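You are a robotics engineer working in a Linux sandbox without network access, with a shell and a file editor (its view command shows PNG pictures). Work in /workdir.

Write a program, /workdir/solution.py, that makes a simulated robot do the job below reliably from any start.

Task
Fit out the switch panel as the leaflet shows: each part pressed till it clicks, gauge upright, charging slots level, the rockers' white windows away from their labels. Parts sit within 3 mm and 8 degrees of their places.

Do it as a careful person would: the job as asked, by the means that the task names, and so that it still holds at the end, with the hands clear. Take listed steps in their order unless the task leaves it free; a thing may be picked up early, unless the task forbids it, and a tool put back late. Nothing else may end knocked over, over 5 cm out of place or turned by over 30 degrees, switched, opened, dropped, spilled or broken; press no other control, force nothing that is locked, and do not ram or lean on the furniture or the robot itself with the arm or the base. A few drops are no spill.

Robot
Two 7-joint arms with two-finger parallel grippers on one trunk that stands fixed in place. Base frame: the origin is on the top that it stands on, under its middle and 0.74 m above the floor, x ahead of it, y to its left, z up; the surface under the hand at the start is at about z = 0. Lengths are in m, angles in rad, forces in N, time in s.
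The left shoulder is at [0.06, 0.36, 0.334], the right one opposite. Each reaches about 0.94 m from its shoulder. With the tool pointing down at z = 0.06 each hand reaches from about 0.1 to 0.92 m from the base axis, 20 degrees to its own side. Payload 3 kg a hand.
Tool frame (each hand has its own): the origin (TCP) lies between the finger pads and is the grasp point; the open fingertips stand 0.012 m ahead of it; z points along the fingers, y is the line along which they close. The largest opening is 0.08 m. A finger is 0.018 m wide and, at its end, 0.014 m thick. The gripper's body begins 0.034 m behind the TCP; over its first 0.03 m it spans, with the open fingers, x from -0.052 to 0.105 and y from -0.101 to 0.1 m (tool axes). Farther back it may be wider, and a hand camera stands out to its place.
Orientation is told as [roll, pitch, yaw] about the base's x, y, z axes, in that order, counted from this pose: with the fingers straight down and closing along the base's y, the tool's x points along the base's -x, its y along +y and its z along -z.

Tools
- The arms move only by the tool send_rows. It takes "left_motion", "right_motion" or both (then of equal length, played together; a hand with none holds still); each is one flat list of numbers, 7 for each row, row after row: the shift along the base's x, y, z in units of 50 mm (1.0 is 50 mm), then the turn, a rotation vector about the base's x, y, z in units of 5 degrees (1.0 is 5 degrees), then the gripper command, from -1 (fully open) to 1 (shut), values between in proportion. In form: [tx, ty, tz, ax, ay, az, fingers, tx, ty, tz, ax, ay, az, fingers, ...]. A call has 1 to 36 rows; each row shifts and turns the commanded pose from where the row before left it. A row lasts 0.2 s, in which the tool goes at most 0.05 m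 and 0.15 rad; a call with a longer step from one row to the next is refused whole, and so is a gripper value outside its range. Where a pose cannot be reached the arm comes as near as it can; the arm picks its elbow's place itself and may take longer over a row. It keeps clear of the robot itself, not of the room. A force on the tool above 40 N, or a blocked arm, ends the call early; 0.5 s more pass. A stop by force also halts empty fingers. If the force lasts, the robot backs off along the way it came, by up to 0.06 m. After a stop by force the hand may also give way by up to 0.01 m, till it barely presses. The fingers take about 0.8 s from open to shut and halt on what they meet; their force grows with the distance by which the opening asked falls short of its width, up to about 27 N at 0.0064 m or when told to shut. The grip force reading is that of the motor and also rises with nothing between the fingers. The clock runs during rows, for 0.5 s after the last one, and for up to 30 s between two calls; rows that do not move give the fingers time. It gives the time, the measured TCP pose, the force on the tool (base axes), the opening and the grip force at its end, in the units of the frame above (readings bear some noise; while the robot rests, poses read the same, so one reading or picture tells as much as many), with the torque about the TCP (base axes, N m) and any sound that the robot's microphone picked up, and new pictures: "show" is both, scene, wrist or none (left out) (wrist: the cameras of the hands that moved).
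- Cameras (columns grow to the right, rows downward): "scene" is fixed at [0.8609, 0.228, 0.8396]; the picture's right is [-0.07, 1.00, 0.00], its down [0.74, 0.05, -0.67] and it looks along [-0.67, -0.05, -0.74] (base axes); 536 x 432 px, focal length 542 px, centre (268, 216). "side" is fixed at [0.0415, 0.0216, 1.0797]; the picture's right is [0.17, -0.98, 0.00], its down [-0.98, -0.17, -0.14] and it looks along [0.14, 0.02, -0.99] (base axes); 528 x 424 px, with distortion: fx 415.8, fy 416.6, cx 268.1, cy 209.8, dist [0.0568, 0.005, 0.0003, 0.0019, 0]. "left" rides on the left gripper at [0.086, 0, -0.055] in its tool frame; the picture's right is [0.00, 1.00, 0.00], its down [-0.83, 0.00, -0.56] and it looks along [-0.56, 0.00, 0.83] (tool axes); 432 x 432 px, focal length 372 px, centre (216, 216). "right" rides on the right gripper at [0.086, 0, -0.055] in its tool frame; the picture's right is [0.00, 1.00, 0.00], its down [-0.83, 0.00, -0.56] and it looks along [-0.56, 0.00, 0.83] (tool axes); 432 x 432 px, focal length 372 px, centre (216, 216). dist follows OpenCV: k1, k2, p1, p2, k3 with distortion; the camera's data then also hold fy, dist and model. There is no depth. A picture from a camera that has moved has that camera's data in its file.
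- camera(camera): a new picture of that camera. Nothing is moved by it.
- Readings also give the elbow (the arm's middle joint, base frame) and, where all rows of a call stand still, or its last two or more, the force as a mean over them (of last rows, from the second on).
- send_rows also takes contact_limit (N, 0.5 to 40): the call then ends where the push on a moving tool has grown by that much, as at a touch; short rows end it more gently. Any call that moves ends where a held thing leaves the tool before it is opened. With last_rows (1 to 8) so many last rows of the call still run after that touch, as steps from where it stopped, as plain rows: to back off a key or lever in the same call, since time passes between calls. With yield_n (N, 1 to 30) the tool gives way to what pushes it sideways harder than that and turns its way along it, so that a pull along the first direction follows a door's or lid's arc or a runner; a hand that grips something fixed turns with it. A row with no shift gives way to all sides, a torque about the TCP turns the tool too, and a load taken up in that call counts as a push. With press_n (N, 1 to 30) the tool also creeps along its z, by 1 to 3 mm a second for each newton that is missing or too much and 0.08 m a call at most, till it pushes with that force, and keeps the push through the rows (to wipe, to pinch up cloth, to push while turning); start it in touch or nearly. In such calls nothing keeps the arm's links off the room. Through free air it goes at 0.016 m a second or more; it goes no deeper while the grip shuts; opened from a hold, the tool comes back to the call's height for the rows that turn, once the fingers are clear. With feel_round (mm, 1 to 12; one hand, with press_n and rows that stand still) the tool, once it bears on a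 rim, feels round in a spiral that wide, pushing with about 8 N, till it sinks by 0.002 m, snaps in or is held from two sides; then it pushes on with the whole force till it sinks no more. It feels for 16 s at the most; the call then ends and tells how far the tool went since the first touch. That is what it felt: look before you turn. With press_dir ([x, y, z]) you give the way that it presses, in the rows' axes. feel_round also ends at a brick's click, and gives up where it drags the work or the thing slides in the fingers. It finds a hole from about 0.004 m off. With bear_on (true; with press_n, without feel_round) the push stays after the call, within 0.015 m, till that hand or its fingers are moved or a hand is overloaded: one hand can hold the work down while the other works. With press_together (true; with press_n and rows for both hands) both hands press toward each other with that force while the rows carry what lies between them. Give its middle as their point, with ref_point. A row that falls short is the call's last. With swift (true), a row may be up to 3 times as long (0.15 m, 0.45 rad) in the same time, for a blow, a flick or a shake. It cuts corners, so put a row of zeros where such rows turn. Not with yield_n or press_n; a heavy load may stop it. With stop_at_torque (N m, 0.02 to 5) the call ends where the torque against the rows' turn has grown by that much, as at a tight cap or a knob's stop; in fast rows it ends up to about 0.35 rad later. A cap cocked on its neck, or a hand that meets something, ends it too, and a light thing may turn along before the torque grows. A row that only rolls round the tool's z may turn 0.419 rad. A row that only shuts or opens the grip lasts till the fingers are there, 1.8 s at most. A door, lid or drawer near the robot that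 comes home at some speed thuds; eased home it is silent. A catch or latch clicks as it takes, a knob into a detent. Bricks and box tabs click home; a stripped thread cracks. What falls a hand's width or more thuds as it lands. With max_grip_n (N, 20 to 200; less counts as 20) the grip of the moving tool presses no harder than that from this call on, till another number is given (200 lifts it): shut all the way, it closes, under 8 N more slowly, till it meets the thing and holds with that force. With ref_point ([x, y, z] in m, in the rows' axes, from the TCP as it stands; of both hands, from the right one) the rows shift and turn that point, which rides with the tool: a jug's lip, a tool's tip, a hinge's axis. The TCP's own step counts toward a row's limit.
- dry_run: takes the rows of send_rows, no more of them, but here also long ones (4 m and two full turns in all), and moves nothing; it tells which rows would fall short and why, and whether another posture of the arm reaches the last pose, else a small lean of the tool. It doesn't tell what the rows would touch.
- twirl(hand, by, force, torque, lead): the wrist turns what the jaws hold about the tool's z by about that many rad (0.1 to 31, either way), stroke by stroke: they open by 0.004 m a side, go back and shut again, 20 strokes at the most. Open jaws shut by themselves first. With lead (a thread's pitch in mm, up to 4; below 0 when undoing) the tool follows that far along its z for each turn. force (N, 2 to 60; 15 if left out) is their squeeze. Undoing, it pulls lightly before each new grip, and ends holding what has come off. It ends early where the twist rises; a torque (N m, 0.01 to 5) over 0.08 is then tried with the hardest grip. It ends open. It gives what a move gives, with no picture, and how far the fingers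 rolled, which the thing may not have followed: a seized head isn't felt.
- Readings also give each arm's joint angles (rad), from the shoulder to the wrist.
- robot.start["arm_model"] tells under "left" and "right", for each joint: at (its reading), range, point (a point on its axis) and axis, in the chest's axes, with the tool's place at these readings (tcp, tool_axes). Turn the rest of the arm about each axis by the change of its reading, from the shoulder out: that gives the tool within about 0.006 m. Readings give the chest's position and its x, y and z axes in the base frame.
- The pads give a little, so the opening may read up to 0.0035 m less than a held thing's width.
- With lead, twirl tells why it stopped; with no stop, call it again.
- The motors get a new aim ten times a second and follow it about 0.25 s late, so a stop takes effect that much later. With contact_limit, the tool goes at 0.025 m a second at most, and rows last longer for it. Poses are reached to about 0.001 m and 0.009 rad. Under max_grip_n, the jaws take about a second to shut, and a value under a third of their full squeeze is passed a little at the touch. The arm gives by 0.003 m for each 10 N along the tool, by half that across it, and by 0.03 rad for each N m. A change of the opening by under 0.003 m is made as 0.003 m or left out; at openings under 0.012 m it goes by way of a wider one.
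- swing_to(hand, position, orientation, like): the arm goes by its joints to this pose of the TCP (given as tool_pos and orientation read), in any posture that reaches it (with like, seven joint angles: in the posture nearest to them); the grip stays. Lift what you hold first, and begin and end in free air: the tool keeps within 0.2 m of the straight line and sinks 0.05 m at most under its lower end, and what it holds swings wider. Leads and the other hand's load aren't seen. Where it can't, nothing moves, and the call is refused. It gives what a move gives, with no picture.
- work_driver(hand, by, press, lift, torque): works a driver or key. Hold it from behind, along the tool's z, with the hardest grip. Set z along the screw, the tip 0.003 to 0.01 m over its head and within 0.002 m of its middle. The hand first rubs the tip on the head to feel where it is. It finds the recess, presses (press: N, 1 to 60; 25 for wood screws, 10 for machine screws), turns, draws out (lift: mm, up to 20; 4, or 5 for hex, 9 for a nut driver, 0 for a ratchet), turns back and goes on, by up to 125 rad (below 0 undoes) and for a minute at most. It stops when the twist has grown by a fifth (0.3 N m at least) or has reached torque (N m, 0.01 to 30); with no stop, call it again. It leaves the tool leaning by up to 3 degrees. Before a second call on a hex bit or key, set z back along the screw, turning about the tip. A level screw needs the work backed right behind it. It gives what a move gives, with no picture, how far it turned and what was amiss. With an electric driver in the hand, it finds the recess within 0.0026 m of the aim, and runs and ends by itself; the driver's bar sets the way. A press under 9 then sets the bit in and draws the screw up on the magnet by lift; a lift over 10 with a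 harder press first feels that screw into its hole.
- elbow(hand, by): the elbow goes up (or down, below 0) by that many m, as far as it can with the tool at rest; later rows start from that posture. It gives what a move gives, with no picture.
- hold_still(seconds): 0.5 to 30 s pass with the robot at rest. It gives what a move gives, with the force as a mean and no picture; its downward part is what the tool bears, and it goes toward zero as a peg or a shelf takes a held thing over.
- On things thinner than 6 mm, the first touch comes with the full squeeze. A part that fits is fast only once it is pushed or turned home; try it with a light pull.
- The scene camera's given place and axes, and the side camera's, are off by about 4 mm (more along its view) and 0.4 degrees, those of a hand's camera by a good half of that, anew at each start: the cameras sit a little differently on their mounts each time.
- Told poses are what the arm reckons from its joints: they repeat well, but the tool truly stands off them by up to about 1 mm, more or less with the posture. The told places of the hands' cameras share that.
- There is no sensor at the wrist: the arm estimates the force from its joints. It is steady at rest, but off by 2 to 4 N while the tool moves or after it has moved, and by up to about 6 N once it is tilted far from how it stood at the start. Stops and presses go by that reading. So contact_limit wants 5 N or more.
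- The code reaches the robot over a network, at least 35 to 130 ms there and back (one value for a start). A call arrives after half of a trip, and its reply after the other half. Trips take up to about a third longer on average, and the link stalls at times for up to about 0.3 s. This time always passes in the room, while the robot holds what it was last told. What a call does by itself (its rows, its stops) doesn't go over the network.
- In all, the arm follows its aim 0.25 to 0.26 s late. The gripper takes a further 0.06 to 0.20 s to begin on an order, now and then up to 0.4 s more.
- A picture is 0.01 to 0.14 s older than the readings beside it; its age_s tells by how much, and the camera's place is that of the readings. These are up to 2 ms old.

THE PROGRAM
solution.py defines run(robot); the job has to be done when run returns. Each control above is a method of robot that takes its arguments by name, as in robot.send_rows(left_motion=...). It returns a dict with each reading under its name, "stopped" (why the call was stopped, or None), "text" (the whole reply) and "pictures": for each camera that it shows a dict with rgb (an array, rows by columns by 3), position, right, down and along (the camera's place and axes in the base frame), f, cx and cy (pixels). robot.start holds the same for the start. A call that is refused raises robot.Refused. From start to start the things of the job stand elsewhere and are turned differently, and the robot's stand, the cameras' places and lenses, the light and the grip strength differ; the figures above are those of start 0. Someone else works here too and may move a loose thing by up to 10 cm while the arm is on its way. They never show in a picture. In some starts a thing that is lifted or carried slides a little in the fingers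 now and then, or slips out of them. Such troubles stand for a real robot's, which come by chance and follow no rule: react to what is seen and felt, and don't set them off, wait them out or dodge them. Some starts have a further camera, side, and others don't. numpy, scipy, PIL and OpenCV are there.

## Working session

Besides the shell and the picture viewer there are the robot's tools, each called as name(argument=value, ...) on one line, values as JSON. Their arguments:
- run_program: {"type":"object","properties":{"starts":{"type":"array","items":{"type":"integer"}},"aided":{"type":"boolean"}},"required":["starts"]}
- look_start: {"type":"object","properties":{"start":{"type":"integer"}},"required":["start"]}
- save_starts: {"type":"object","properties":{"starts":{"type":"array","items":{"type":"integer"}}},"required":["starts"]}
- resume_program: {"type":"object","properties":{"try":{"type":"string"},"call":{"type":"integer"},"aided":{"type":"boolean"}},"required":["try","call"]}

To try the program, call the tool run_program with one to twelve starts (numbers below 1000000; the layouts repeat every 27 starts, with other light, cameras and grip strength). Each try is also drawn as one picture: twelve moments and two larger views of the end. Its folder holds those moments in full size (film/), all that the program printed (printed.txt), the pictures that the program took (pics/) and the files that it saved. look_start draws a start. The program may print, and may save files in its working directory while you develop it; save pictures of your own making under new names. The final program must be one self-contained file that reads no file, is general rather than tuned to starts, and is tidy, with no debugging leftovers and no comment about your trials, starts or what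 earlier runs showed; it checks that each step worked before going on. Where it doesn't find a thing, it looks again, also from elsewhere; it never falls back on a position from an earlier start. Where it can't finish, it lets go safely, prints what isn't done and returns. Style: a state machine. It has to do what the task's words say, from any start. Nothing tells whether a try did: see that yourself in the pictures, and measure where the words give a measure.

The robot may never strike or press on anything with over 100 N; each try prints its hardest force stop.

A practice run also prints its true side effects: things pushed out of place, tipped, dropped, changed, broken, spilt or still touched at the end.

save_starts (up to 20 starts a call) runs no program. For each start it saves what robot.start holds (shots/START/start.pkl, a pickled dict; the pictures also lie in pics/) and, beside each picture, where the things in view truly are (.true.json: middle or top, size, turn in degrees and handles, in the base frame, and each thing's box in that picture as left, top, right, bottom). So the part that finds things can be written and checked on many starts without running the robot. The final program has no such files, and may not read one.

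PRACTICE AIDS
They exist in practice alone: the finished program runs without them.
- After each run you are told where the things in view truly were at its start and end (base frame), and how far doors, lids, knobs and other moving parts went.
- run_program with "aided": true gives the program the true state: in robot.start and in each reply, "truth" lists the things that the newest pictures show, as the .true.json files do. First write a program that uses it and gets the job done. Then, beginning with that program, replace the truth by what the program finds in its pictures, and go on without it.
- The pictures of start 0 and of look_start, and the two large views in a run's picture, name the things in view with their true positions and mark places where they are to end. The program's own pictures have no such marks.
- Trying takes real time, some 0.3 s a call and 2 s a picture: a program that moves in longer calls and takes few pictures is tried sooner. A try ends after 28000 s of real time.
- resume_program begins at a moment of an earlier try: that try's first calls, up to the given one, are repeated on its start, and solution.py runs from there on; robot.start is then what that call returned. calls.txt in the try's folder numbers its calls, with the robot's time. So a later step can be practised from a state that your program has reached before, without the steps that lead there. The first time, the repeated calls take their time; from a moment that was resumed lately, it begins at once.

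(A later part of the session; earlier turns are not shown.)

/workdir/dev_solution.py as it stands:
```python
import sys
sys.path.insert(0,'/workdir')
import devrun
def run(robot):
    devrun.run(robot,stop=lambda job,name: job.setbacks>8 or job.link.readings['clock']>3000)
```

```bash
cd /workdir && cp dev_solution.py solution.py && cat src/b2_parts.py
```

```text
# ==================================================================================== the hand

CAMERA_MOUNT = shift(0.086, 0, -0.055) @ turn("y", -34.25 * DEG) @ turn("z", 90 * DEG)
TIP = 12 * MM  # how far the fingertips stand ahead of the tool's origin
WIDEST = 80 * MM


class Fingertips:
    """The clean edges of the fully opened black fingertips, in the tool frame. They tell how the camera sits."""
    LINES = MM * np.array([[(9, 41.75, 9), (9, 48.1, 9.05)], [(-9, 41.25, -5.7), (-9, 48.1, -5.9)], [(9, 49.25, 7.4), (9, 49.45, -4.9)],
                           [(7, 47.6, -6.9), (-7, 47.5, -6.9)], [(-9, 40.4, -5.9), (-9, 40.15, 0)]])

    def outline(self, eye):
        starts, ends = np.vstack([self.LINES, self.LINES * [1, -1, 1]]).transpose(1, 0, 2)
        return np.linspace(starts, ends, 8).reshape(-1, 3), np.tile(unit(ends - starts), (8, 1))


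def hand_boxes(opening):
    """Low and high corners of the hand's boxes in the tool frame; the last four are the fingers."""
    half = opening / 2 / MM
    boxes = [[(-32, -102, -126), (32, 102, -34)], [(-52, -25, -75), (-30, 25, -34)],
             [(65, -22, -85), (108, 22, -34)], [(30, -22, -126), (80, 22, -60)]]
    for wide, thick, back, front in [(10.5, 27, -34, -8), (9, 15, -8, 12)]:
        boxes += [[(-wide, half, back), (wide, half + thick, front)], [(-wide, -half - thick, back), (wide, -half, front)]]
    return MM * np.array(boxes)


@functools.lru_cache(None)
def hand_points(opening_mm):
    """Points on the hand's body and on its fingers, in the tool frame."""
    clouds = []
    for (low, high), spacing in zip(hand_boxes(opening_mm * MM), [10 * MM] * 4 + [5 * MM] * 4):
        grid = np.stack(np.meshgrid(*[np.linspace(a, b, 2 + int((b - a) / spacing)) for a, b in zip(low, high)]), -1).reshape(-1, 3)
        clouds.append(grid[((grid == low) | (grid == high)).any(1)])
    return np.vstack(clouds[:4]), np.vstack(clouds[4:])


@functools.lru_cache(None)
def hand_solids(opening_mm):
    return [Solid(None, [(z, *(high - low)[:2] / 2) for z in (low[2], high[2])], (low + high)[:2] / 2)
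            for low, high in hand_boxes(opening_mm * MM) / MM]


def hand_gap(points, opening):
    """The least distance of points, given in the tool frame, from the hand."""
    low, high = hand_boxes(opening).transpose(1, 0, 2)[:, :, None]
    return np.linalg.norm(np.maximum(np.maximum(low - points, points - high), 0), axis=2).min()


# ======================================================================== the panel and its parts

HUES = {"red": 0, "blue": 121, "teal": 178, "green": -144, "yellow": -78, "wood": -53}  # in degrees, of the tints
PAINTS = ["black", "grey", "white", *HUES]
PANEL_TOP = 51 * MM
ROCKER_COLOURS = ["red", "green", "blue", "yellow"]
ROCKER_COLUMNS = [-84, -28, 28, 84]
ROCKER_ROW, LABEL_ROW, ROUND_ROW = -28, -63, 36

# The panel's frame: origin in the middle of its top, x along it, y from the labels to the round holes.
PANEL = Shape(
    Solid("wood", [(-51, 130, 75), (0, 130, 75)]),
    Solid("black", [(0.05, 24.1)], (-86, ROUND_ROW)), Solid("black", [(0.05, 14.1)], (-15, ROUND_ROW)),
    Solid("black", [(0.05, 12.6)], (40, ROUND_ROW)), Solid("black", [(0.05, 12.1, 12.1)], (96, ROUND_ROW)),
    *[Solid("black", [(0.05, 10.6, 18.6)], (x, ROCKER_ROW)) for x in ROCKER_COLUMNS],
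    *[Solid(None, [(0.05, 21.75, 7.2)], (x, LABEL_ROW)) for x in ROCKER_COLUMNS], spacing=2.5 * MM, lowest_edge=-MM)


@dataclass(eq=False)
class Grasp:
    tool: np.ndarray  # the tool's pose in the part's frame
    width: float
    kind: str  # "head": fit for seating the part, "body": for handing it over, "rough": only for shifting it on the bench
    cost: float


@dataclass(eq=False)
class Part:
    """A part's frame has z along its axis and its origin on the face that comes to rest on the seat."""
    name: str
    paint: str  # the paint by which it is spotted
    shape: Shape
    head: tuple  # where it is held for seating, in mm: the fingertips' height, then radius or half x and half y
    body: tuple  # where else it is held: the lower end's height, then the same
    seat: np.ndarray = None  # its place in the panel's frame
    turns: tuple = (0,)  # the turns in degrees about its axis by which it may be seated
    depth: float = None  # how far it travels into its seat
    marks: tuple = None  # what tells its turn: 1 for light or -1 for dark marks, the face's height and strokes, in mm
    pose: np.ndarray = None  # where it rests; None while it is held or lost
    last_place: np.ndarray = None  # where it was when it got lost
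    marks_read: bool = False
    seated: bool = False

    @property
    def round(self):
        return len(self.body) == 2

    @property
    def has_stem(self):
        """Whether it goes into a hole; if not, it has a bore that goes onto a shaft."""
        return self.shape.corners[:, 2].min() < 0

    def rests(self):
        """The poses in which it can lie on the bench, but for place and heading."""
        tilts = np.arange(0, 360, 0.5) * DEG
        rests = []
        for roll in (0,) if self.body[1] == self.body[-1] else (0, 90 * DEG):
            poses = turn("y", tilts) @ turn("z", roll) @ shift(*-self.shape.cloud.mean(0))
            heights = -carry(poses, self.shape.corners)[..., 2].min(1)
            steady = np.flatnonzero(heights == ndimage.minimum_filter1d(heights, 61, mode="wrap"))
            for index in steady[tilts[steady] <= np.pi]:
                if roll == 0 or 0 < tilts[index] < np.pi:
                    rests.append(shift(z=heights[index]) @ poses[index])
        return rests

    def grasps(self):
        """The proper ways to hold it: by the head from above, and across the body."""
        grasps = []
        for roll in range(0, 360, 10 if self.round else 90):
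            about = turn("z", roll * DEG)
            head_width, body_width = (2 * MM * (zone[1] if roll % 180 else zone[-1]) for zone in (self.head, self.body))
            for pitch in np.array([0, -9, 9, -18, 18, -27, 27]) * DEG:
                height = self.head[0] * MM + TIP * np.cos(pitch) + 9 * MM * abs(np.sin(pitch))
                grasps.append(Grasp(about @ shift(z=height) @ turn("y", pitch) @ DOWN, head_width, "head", 5 * abs(pitch) + 20 * head_width))
            for pitch, flip in itertools.product(np.array([82, 70, 94, 106, 118, 130, 160, 180]) * DEG, (0, np.pi)):
                tool = about @ shift(z=(self.body[0] + 7.5) * MM) @ turn("y", pitch) @ shift(z=(8 if self.round else 10) * MM)
                grasps.append(Grasp(tool @ DOWN @ turn("z", flip), body_width, "body", 1.5 * abs(pitch - 85 * DEG)))
        return [grasp for grasp in grasps if hand_gap(carry(inverse(grasp.tool), self.shape.cloud), grasp.width + 3 * MM) > 0.3 * MM]

    def rough_grasp(self, tool):
        """The grasp that the fingers get if they shut at about this pose, or None if they would glance off."""
        x, y, z = carry(inverse(tool), self.shape.cloud).T
        sure, possible = ((abs(x) < 8.5 * MM + more) & (z < TIP - 1.5 * MM + more) for more in (-2 * MM, 2 * MM))
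        if sure.sum() > 20 and z.min() > -28 * MM:
            low, high = y[possible].min(), y[possible].max()
            slope = max(y[sure].min() - low, high - y[sure].max()) / (4 * MM)
            if slope < 0.55 and high - low < WIDEST - 10 * MM:
                return Grasp(tool @ shift(y=(low + high) / 2), high - low, "rough", 5 * slope + 3 * ramp(TIP - z[sure].min(), 9 * MM, 4 * MM))


def stem(paint, length, *half, lead=2.4):
    """The piece of a part that goes through the panel, with a tapered lead."""
    return Solid(paint, [(-length, *np.subtract(half, 0.7 * lead)), (lead - length, *half), (0, *half)])


def leaflet_parts():
    """The parts in the leaflet's order. The rockers get their seats when the labels have been read."""
    any_turn = tuple(range(0, 360, 15))
    ticks = [21 * np.array([np.cos(angle), np.sin(angle)] * 2) for angle in np.linspace(-45, 225, 21) * DEG]
    needle, figures = (2, 2, -14, -14), [(-2, 9, -2, 14), (2, 9, 2, 14), (7.5, -9, 7.5, -5), (12, -9, 12, -5), (-8, -13, 8, -13)]
    slots, window = [(-6, y, 6, y) for y in (-4.7, 4.7)], [(-5, y, 5, y) for y in (9, 11, 13)]
    gauge = Shape(stem("black", 28, 23.95, lead=2.85), Solid("grey", [(0, 28), (8.5, 28), (11.2, 26.4)]), Solid("white", [(11.25, 24.05)]))
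    charging = Shape(stem("black", 30, 14.05), Solid("teal", [(0, 18), (9.2, 18), (11.2, 16.6)]))
    power = Shape(stem("grey", 30, 12.6), Solid("white", [(0, 16.55), (10.55, 16.55)]), Solid(None, [(10.6, 10.25)]))
    dimmer = Shape(stem("black", 22.35, 12.1, 12.1), Solid("grey", [(0, 16.9, 16.9), (8.75, 16.9, 16.9)]),
                   Solid("grey", [(8.75, 2.95), (20.3, 2.95), (21.75, 1.5)]))
    knob = Shape(Solid("black", [(0, 12.9), (17.9, 12.9), (20, 11.4)]))
    parts = [
        Part("gauge", "white", gauge, (3, 28), (-28, 24), shift(-86 * MM, ROUND_ROW * MM), (0,), 28 * MM, (-1, 11.2, [needle, *ticks, *figures])),
        Part("charging outlet", "teal", charging, (3, 18), (-30, 14), shift(-15 * MM, ROUND_ROW * MM), (0, 180), 30 * MM, (1, 11.2, slots)),
        Part("power outlet", "white", power, (3, 16.6), (-30, 12.6), shift(40 * MM, ROUND_ROW * MM), any_turn, 30 * MM),
        Part("dimmer", "black", dimmer, (2.7, 17, 17), (-22.4, 12.1, 12.1), shift(96 * MM, ROUND_ROW * MM), (0, 90, 180, 270), 22.4 * MM),
        Part("knob", "black", knob, (7, 12.9), (-5, 12.9), shift(96 * MM, ROUND_ROW * MM, 9.5 * MM), any_turn, 12 * MM)]
    for colour in ROCKER_COLOURS:
        rocker = Shape(stem("black", 26.5, 10.5, 18.7), Solid("black", [(0, 12.9, 21.9), (3.55, 12.9, 21.9)]),
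                       Solid(colour, [(3.55, 8.9, 16.85), (4.55, 10.5, 18.45), (13.65, 10.5, 18.45), (14.8, 9.35, 17.3)]))
        parts.append(Part(colour + " rocker", colour, rocker, (6, 10.5, 18.45), (-26.5, 10.5, 18.7), depth=26.5 * MM, marks=(1, 14.8, window)))
    return parts
```

run_program(starts=[77,62,79,104], aided=true)

```text
start 77: the program ran to its end; ended at 2272 s after 1433 calls; force stops 0; side effects: none; picture: runs/032_start77/film.png
truly, at the start (base frame, m): switch panel middle [0.27, 0.085, 0.026], turned -90.0 degrees; battery gauge middle [0.178, -0.135, 0.02], turned 96.0 degrees; charging outlet middle [0.42, -0.001, 0.021], turned -169.0 degrees; power outlet middle [0.216, -0.21, 0.015], turned -177.0 degrees; dimmer unit middle [0.43, -0.136, 0.016], turned 168.0 degrees; dimmer knob middle [0.457, 0.067, 0.01], turned 76.0 degrees; yellow rocker switch middle [0.398, 0.098, 0.012], turned -83.0 degrees; blue rocker switch middle [0.264, 0.361, 0.012], turned 81.0 degrees; green rocker switch middle [0.414, 0.226, 0.012], turned -24.0 degrees; red rocker switch middle [0.13, -0.017, 0.012], turned 39.0 degrees; heat gun switch middle [0.867, -0.024, 0.219], turned to -24.0 degrees (shut -24.0, open 24.0); leaflet middle [0.591, 0.101, 0.133], turned -90.0 degrees; bench rag middle [0.9, -0.157, 0.162], its own corners [[1.0, -0.188, 0.161], [1.0, -0.187, 0.163], [0.803, -0.186, 0.163], [0.801, -0.186, 0.161]], 66% lying open; red hose tail middle [0.381, 0.54, 0.031], turned -90.0 degrees; strainer bowl middle [0.3, 0.455, 0.028], turned -90.0 degrees; heat gun middle [0.892, 0.043, 0.193], turned 82.0 degrees
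truly, at the end (base frame, m): switch panel middle [0.27, 0.086, 0.026], turned -91.0 degrees; battery gauge middle [0.307, 0.171, 0.043], turned -91.0 degrees; charging outlet middle [0.306, 0.1, 0.042], turned -90.0 degrees; power outlet middle [0.306, 0.045, 0.042], turned 142.0 degrees; dimmer unit middle [0.305, -0.011, 0.051], turned 89.0 degrees; dimmer knob middle [0.305, -0.011, 0.07], turned -145.0 degrees; yellow rocker switch middle [0.243, 0.17, 0.046], turned -91.0 degrees; blue rocker switch middle [0.242, 0.114, 0.046], turned -91.0 degrees; green rocker switch middle [0.242, 0.058, 0.046], turned -91.0 degrees; red rocker switch middle [0.241, 0.002, 0.046], turned -91.0 degrees
truly, parts that move: heat gun switch turns from -24 (shut) to 24 (open) degrees: -24 at the start, -24 to -24 on the way, -24 at the end
Setback: the gauge slipped out of the left hand.
Setback: the gauge slipped out of the left hand.
Setback: the gauge is not where it was.
Setback: the gauge is not where it was.
gauge: clicked, 0.1 mm and 0.6 degrees from its place
charging outlet: clicked, 1.3 mm and 0.8 degrees from its place
Setback: the power outlet slipped out of the left hand.
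power outlet: clicked, 1.0 mm and 0.2 degrees from its place
dimmer: clicked, 0.6 mm and 0.6 degrees from its place
knob: clicked, 0.2 mm and 0.3 degrees from its place
red rocker: clicked, 0.7 mm and 0.5 degrees from its place
Setback: the green rocker has to be picked another way.
Setback: the green rocker slipped out of the right hand.
green rocker: clicked, 0.9 mm and 0.9 degrees from its place
Setback: the blue rocker is not in sight.
Setback: the right fingers found 43 mm, not the blue rocker.
blue rocker: clicked, 0.9 mm and 0.6 degrees from its place
Setback: the right fingers found 25 mm, not the yellow rocker.
Setback: the right fingers found 25 mm, not the yellow rocker.
yellow rocker: clicked, 0.6 mm and 0.1 degrees from its place
All parts are fitted and have clicked.

start 62: the program ran to its end; ended at 2649 s after 1725 calls; force stops 0; side effects: none; picture: runs/032_start62/film.png
truly, at the start (base frame, m): switch panel middle [0.277, 0.127, 0.026], turned -177.0 degrees; battery gauge middle [0.368, -0.089, 0.02], turned 114.0 degrees; charging outlet middle [0.185, -0.126, 0.021], turned -161.0 degrees; power outlet middle [0.36, -0.167, 0.015], turned 120.0 degrees; dimmer unit middle [0.097, 0.059, 0.016], turned -81.0 degrees; dimmer knob middle [0.38, 0.007, 0.01], turned -71.0 degrees; yellow rocker switch middle [0.265, 0.259, 0.012], turned 173.0 degrees; blue rocker switch middle [0.411, 0.352, 0.012], turned -147.0 degrees; green rocker switch middle [0.372, 0.276, 0.012], turned -96.0 degrees; red rocker switch middle [0.235, 0.378, 0.012], turned 26.0 degrees; leaflet middle [0.573, 0.049, 0.133], turned -87.0 degrees; heat gun plug middle [0.792, 0.13, 0.245], turned 90.0 degrees; strainer bowl middle [0.3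, 0.455, 0.028], turned -90.0 degrees; yellow hose tail middle [0.327, 0.54, 0.031], turned -90.0 degrees; red hose tail middle [0.381, 0.54, 0.031], turned -90.0 degrees; strainer screen middle [0.22, 0.455, 0.026], turned -90.0 degrees
truly, at the end (base frame, m): switch panel middle [0.277, 0.127, 0.026], turned -177.0 degrees; battery gauge middle [0.365, 0.096, 0.043], turned -177.0 degrees; charging outlet middle [0.294, 0.092, 0.042], turned -177.0 degrees; power outlet middle [0.239, 0.089, 0.042], turned -53.0 degrees; dimmer unit middle [0.183, 0.086, 0.051], turned -87.0 degrees; dimmer knob middle [0.183, 0.086, 0.07], turned 119.0 degrees; yellow rocker switch middle [0.359, 0.16, 0.046], turned -177.0 degrees; blue rocker switch middle [0.304, 0.157, 0.046], turned -177.0 degrees; green rocker switch middle [0.248, 0.154, 0.046], turned -177.0 degrees; red rocker switch middle [0.192, 0.151, 0.046], turned -178.0 degrees
gauge: clicked, 0.2 mm and 0.1 degrees from its place
charging outlet: clicked, 1.5 mm and 0.7 degrees from its place
Setback: the power outlet slipped out of the right hand.
Setback: the power outlet slipped out of the left hand.
power outlet: no click, 0.4 mm and 0.2 degrees from its place
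power outlet: clicked, 1.2 mm and 0.3 degrees from its place
Setback: the dimmer slipped out of the left hand.
Setback: the dimmer slipped out of the left hand.
Setback: the dimmer slipped out of the left hand.
dimmer: no click, 1.1 mm and 0.3 degrees from its place
dimmer: clicked, 1.2 mm and 0.3 degrees from its place
knob: clicked, 0.4 mm and 0.3 degrees from its place
Setback: the right fingers found 43 mm, not the red rocker.
Setback: the right fingers found 43 mm, not the red rocker.
Setback: the right fingers found 43 mm, not the red rocker.
red rocker: clicked, 0.3 mm and 1.0 degrees from its place
Setback: the right fingers found 43 mm, not the green rocker.
Setback: the right fingers found 43 mm, not the green rocker.
Setback: the right fingers found 25 mm, not the green rocker.
green rocker: clicked, 0.6 mm and 1.0 degrees from its place
blue rocker: clicked, 0.9 mm and 0.8 degrees from its place
Setback: the right fingers found 43 mm, not the yellow rocker.
Setback: the right fingers found 43 mm, not the yellow rocker.
Setback: the right fingers found 43 mm, not the yellow rocker.
Setback: there is no room to lay the yellow rocker down.
Setback: the yellow rocker is not in sight.
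yellow rocker: clicked, 0.8 mm and 1.3 degrees from its place
All parts are fitted and have clicked.

start 79: the program ran to its end; ended at 1176 s after 764 calls; force stops 1, the hardest at 40 N; side effects: none; picture: runs/032_start79/film.png
truly, at the start (base frame, m): switch panel middle [0.227, 0.109, 0.026], turned 172.0 degrees; battery gauge middle [0.287, -0.215, 0.02], turned 79.0 degrees; charging outlet middle [0.455, -0.1, 0.021], turned -41.0 degrees; power outlet middle [0.476, -0.223, 0.015], turned 5.0 degrees; dimmer unit middle [0.3, -0.12, 0.016], turned -77.0 degrees; dimmer knob middle [0.331, -0.021, 0.01], turned -84.0 degrees; yellow rocker switch middle [0.432, 0.141, 0.012], turned -84.0 degrees; blue rocker switch middle [0.289, 0.341, 0.012], turned -89.0 degrees; green rocker switch middle [0.269, 0.275, 0.012], turned -23.0 degrees; red rocker switch middle [0.428, 0.23, 0.012], turned 102.0 degrees; heat gun middle [0.892, -0.007, 0.193], turned 82.0 degrees; leaflet middle [0.594, 0.069, 0.133], turned -90.0 degrees; red hose tail middle [0.381, 0.49, 0.031], turned -90.0 degrees; yellow hose tail middle [0.327, 0.49, 0.031], turned -90.0 degrees; label printer middle [0.93, 0.503, 0.18], turned 90.0 degrees; strainer bowl middle [0.3, 0.405, 0.028], turned -90.0 degrees
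truly, at the end (base frame, m): switch panel middle [0.229, 0.109, 0.026], turned 172.0 degrees; battery gauge middle [0.309, 0.061, 0.043], turned 172.0 degrees; charging outlet middle [0.239, 0.071, 0.042], turned 173.0 degrees; power outlet middle [0.185, 0.079, 0.042], turned -69.0 degrees; dimmer unit middle [0.129, 0.087, 0.051], turned 172.0 degrees; dimmer knob middle [0.129, 0.087, 0.07], turned 96.0 degrees; yellow rocker switch middle [0.316, 0.125, 0.046], turned 172.0 degrees; blue rocker switch middle [0.261, 0.133, 0.046], turned 172.0 degrees; green rocker switch middle [0.205, 0.141, 0.046], turned 172.0 degrees; red rocker switch middle [0.15, 0.148, 0.046], turned 172.0 degrees
truly, parts that move: multimeter dial turns from 0 (shut) to 120 (open) degrees: 0 at the start, 0 to 0 on the way, 0 at the end
gauge: clicked, 0.3 mm and 0.1 degrees from its place
charging outlet: clicked, 1.7 mm and 2.0 degrees from its place
Setback: the power outlet has to be picked another way.
power outlet: clicked, 0.9 mm and 0.4 degrees from its place
Setback: there is no room to pick the dimmer.
dimmer: clicked, 0.5 mm and 1.0 degrees from its place
knob: clicked, 0.3 mm and 0.3 degrees from its place
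red rocker: no click, 0.8 mm and 1.1 degrees from its place
red rocker: clicked, 1.0 mm and 0.8 degrees from its place
green rocker: clicked, 1.2 mm and 0.9 degrees from its place
blue rocker: clicked, 0.8 mm and 1.2 degrees from its place
yellow rocker: clicked, 0.4 mm and 0.6 degrees from its place
All parts are fitted and have clicked.

start 104: the program ran to its end; ended at 1421 s after 905 calls; force stops 0; side effects: none; picture: runs/032_start104/film.png
truly, at the start (base frame, m): switch panel middle [0.27, 0.085, 0.026], turned -90.0 degrees; battery gauge middle [0.178, -0.135, 0.02], turned 96.0 degrees; charging outlet middle [0.42, -0.001, 0.021], turned -169.0 degrees; power outlet middle [0.216, -0.21, 0.015], turned -177.0 degrees; dimmer unit middle [0.43, -0.136, 0.016], turned 168.0 degrees; dimmer knob middle [0.457, 0.067, 0.01], turned 76.0 degrees; yellow rocker switch middle [0.398, 0.098, 0.012], turned -83.0 degrees; blue rocker switch middle [0.264, 0.361, 0.012], turned 81.0 degrees; green rocker switch middle [0.414, 0.226, 0.012], turned -24.0 degrees; red rocker switch middle [0.13, -0.017, 0.012], turned 39.0 degrees; heat gun switch middle [0.867, -0.024, 0.219], turned to -24.0 degrees (shut -24.0, open 24.0); leaflet middle [0.591, 0.101, 0.133], turned -90.0 degrees; red hose tail middle [0.381, 0.54, 0.031], turned -90.0 degrees; strainer bowl middle [0.3, 0.455, 0.028], turned -90.0 degrees; yellow hose tail middle [0.327, 0.54, 0.031], turned -90.0 degrees; heat gun middle [0.892, 0.043, 0.193], turned 82.0 degrees
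truly, at the end (base frame, m): switch panel middle [0.27, 0.088, 0.026], turned -90.0 degrees; battery gauge middle [0.306, 0.174, 0.043], turned -91.0 degrees; charging outlet middle [0.306, 0.103, 0.042], turned 89.0 degrees; power outlet middle [0.306, 0.048, 0.042], turned 77.0 degrees; dimmer unit middle [0.306, -0.008, 0.051], turned 90.0 degrees; dimmer knob middle [0.306, -0.008, 0.07], turned -125.0 degrees; yellow rocker switch middle [0.242, 0.172, 0.046], turned -90.0 degrees; blue rocker switch middle [0.242, 0.116, 0.046], turned -90.0 degrees; green rocker switch middle [0.242, 0.06, 0.046], turned -90.0 degrees; red rocker switch middle [0.242, 0.004, 0.046], turned -90.0 degrees
truly, parts that move: heat gun switch turns from -24 (shut) to 24 (open) degrees: -24 at the start, -24 to -24 on the way, -24 at the end
gauge: clicked, 0.3 mm and 1.1 degrees from its place
charging outlet: clicked, 0.9 mm and 0.5 degrees from its place
power outlet: clicked, 1.3 mm and 0.4 degrees from its place
dimmer: clicked, 0.7 mm and 0.4 degrees from its place
knob: clicked, 0.8 mm and 0.4 degrees from its place
Setback: the red rocker slipped out of the left hand.
Setback: the red rocker slipped out of the left hand.
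red rocker: clicked, 0.7 mm and 0.9 degrees from its place
green rocker: clicked, 0.6 mm and 0.3 degrees from its place
blue rocker: clicked, 0.5 mm and 1.4 degrees from its place
yellow rocker: clicked, 0.2 mm and 0.5 degrees from its place
All parts are fitted and have clicked.
```

```bash
cd /workdir && export OPENBLAS_NUM_THREADS=1 && grep -n -B12 -A3 "found 43" runs/032_start62/trace.txt | cut -c1-170 | sed -n 1,60p
```

```text
209-986 t=1566/1374 choose [red rocker]
210-986 t=1566/1377 approach [red rocker] left body 13.1
211-995 t=1586/1388 inspect [red rocker]
212-      fit red ro m 0.68 moved [ 5.  -1.3 -0.1] [-0.1 -0.1 -0.2] truth-err [2.  0.8 0.2] tilt 84/84 yaw 65/64.0
213-996 t=1586/1389 pick [red rocker] left body 10.6
214-1002 t=1595/1395 decide [red rocker]
215-1002 t=1595/1396 hold_out [red rocker] right head 2.2
216-1010 t=1609/1408 hand_over [red rocker]
217-      fit red ro m 0.61 moved [ 6.7 -2.  -6.7] [-0.4 -2.5 -0.9] truth-err [-1.6 11.1  0. ] tilt 39/41 yaw 91/90.0
218-      fit red ro m 0.59 moved [ 7.  -1.9 -7. ] [-0.6 -2.3 -0.9] truth-err [-1.5 11.5  0. ] tilt 39/41 yaw 91/90.0
219-      fit red ro m 0.62 moved [ 1.7 -0.4 -1.4] [-0.4 -6.   0. ] truth-err [-2.  12.9  0.6] tilt 33/41 yaw 91/90.0
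220-      fit red ro m 0.62 moved [ 1.8  0.4 -1.4] [-0.7 -6.  -0.5] truth-err [-1.1 13.   0.6] tilt 33/41 yaw 92/90.0
221:   !! the right fingers found 43 mm, not the red rocker
222-1019 t=1618/1419 recover [red rocker]
223-1021 t=1622/1423 decide [red rocker]
224-1021 t=1622/1423 hold_out [red rocker] right head 6.3
225-1032 t=1640/1439 hand_over [red rocker]
226-      fit red ro m 0.54 moved [0.2 0.4 0.2] [0.2 0.  0. ] truth-err [-1.9 13.2  1.6] tilt 37/45 yaw 91/90.0
227-      fit red ro m 0.53 moved [0.1 0.1 0.2] [-0.5 -0.1 -0.9] truth-err [-2.2 13.1  1.6] tilt 37/45 yaw 92/90.0
228-      fit red ro m 0.54 moved [-0.5  0.8  0.5] [0.5 5.4 0.5] truth-err [-1.3 12.   1.1] tilt 42/45 yaw 90/90.0
229-      fit red ro m 0.55 moved [-0.7 -0.4  0.6] [0.4 5.4 0.4] truth-err [-2.5 11.8  1.1] tilt 42/45 yaw 90/90.0
230:   !! the right fingers found 43 mm, not the red rocker
231-1041 t=1649/1450 recover [red rocker]
232-1043 t=1654/1454 decide [red rocker]
233-1043 t=1654/1455 hold_out [red rocker] right head 5.5
234-1060 t=1681/1478 hand_over [red rocker]
235-      fit red ro m 0.66 moved [-1.9 -1.   3.3] [-0.   5.1 -0.1] truth-err [-6.2  7.1 -0.5] tilt 44/46 yaw 120/120.0
236-      fit red ro m 0.66 moved [-1.9 -1.   3.3] [-0.   5.1 -0.1] truth-err [-6.2  7.1 -0.5] tilt 44/46 yaw 120/120.0
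237-      fit red ro m 0.68 moved [0.2 0.2 0. ] [ 0.1 -0.2  0.2] truth-err [-6.2  6.7 -0.5] tilt 44/46 yaw 120/120.0
238-      fit red ro m 0.69 moved [0.2 0.2 0. ] [ 0.1 -0.2  0.2] truth-err [-6.2  6.7 -0.5] tilt 44/46 yaw 120/120.0
239:   !! the right fingers found 43 mm, not the red rocker
240-1069 t=1690/1490 recover [red rocker]
241-1071 t=1694/1495 decide [red rocker]
242-1071 t=1694/1495 lay_down [red rocker]
--
270-1142 t=1799/1609 choose [red rocker]
271-1142 t=1799/1611 approach [green rocker] left body 14.3
272-1151 t=1818/1620 inspect [green rocker]
273-      fit green  m 0.70 moved [ 0.9 -1.3 -0.1] [ 0.1  0.  -0.3] truth-err [ 1.  -1.3  0.2] tilt 84/84 yaw -96/-96.0
274-1152 t=1818/1622 pick [green rocker] left body 14.3
275-1158 t=1828/1627 decide [green rocker]
276-1158 t=1828/1628 hold_out [green rocker] right head 2.2
277-1169 t=1846/1642 hand_over [green rocker]
278-      fit green  m 0.52 moved [ 5.  -1.2  5.8] [0.8 9.6 1. ] truth-err [-1.3  9.2  0.5] tilt 51/66 yaw 89/89.0
279-      fit green  m 0.61 moved [ 1.2 -0.7  3.9] [ 0.7 24.8  1.2] truth-err [-0.9  8.3  0.3] tilt 66/66 yaw 89/89.0
280-      fit green  m 0.52 moved [ 0.1  0.2 -0.5] [ 0.2  1.5 -0.2] truth-err [-1.2  9.9  0.2] tilt 52/66 yaw 88/89.0
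281-      fit green  m 0.57 moved [-2.9  0.1 -2.7] [-0.2 13.3 -0.6] truth-err [-1.1 11.2  0.8] tilt 64/66 yaw 88/89.0
282:   !! the right fingers found 43 mm, not the green rocker
283-1178 t=1855/1652 recover [green rocker]
284-1180 t=1858/1655 decide [green rocker]
285-1180 t=1858/1656 hold_out [green rocker] right head 4.1
286-1191 t=1877/1670 hand_over [green rocker]
287-      fit green  m 0.64 moved [-0.7 -0.7 -2.7] [ 0.3 11.6  1.9] truth-err [-2.8 13.4 -0.6] tilt 58/61 yaw 87/88.0
288-      fit green  m 0.63 moved [-1.2 -0.4 -2.5] [-1.3 12.1 -2. ] truth-err [-1.7 12.9 -0.5] tilt 59/61 yaw 89/88.0
289-      fit green  m 0.59 moved [-5.   0.5  4.2] [ 0.4 -2.9 -1. ] truth-err [-2.3  6.5  0.8] tilt 55/61 yaw 86/88.0
290-      fit green  m 0.53 moved [-3.2  1.1  3.7] [ 1.1 -4.6 -0.4] truth-err [-2.   7.9  0.2] tilt 54/61 yaw 86/88.0
291:   !! the right fingers found 43 mm, not the green rocker
292-1200 t=1886/1680 recover [green rocker]
293-1202 t=1890/1683 decide [green rocker]
294-1202 t=1890/1684 hold_out [green rocker] right head 1.4
```

```bash
cd /workdir && export OPENBLAS_NUM_THREADS=1 && ls runs/032_start62/fit | grep hand_over | sed -n '1,200p' | tr '\n' ' ' | cut -c1-1500; python -c "
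import cv2,numpy as np,glob
f=sorted(glob.glob('runs/032_start62/fit/101*hand_over*'))+sorted(glob.glob('runs/032_start62/fit/106*hand_over*'))[:1]
print(f)
ims=[cv2.imread(x) for x in (f[0],f[-1])]
cv2.imwrite('v/a.png',cv2.resize(np.vstack(ims),None,fx=0.7,fy=0.7,interpolation=cv2.INTER_AREA))"
```

```text
0159_hand_over_pow.jpg 0163_hand_over_pow.jpg 0406_hand_over_pow.jpg 0410_hand_over_pow.jpg 0869_hand_over_dim.jpg 0873_hand_over_dim.jpg 1012_hand_over_red.jpg 1016_hand_over_red.jpg 1034_hand_over_red.jpg 1038_hand_over_red.jpg 1062_hand_over_red.jpg 1066_hand_over_red.jpg 1109_hand_over_red.jpg 1113_hand_over_red.jpg 1171_hand_over_gre.jpg 1175_hand_over_gre.jpg 1193_hand_over_gre.jpg 1197_hand_over_gre.jpg 1215_hand_over_gre.jpg 1219_hand_over_gre.jpg 1260_hand_over_gre.jpg 1264_hand_over_gre.jpg 1316_hand_over_blu.jpg 1320_hand_over_blu.jpg 1413_hand_over_yel.jpg 1417_hand_over_yel.jpg 1434_hand_over_yel.jpg 1438_hand_over_yel.jpg 1455_hand_over_yel.jpg 1459_hand_over_yel.jpg 1686_hand_over_yel.jpg 1690_hand_over_yel.jpg 
['runs/032_start62/fit/1012_hand_over_red.jpg', 'runs/032_start62/fit/1016_hand_over_red.jpg', 'runs/032_start62/fit/1062_hand_over_red.jpg']
```

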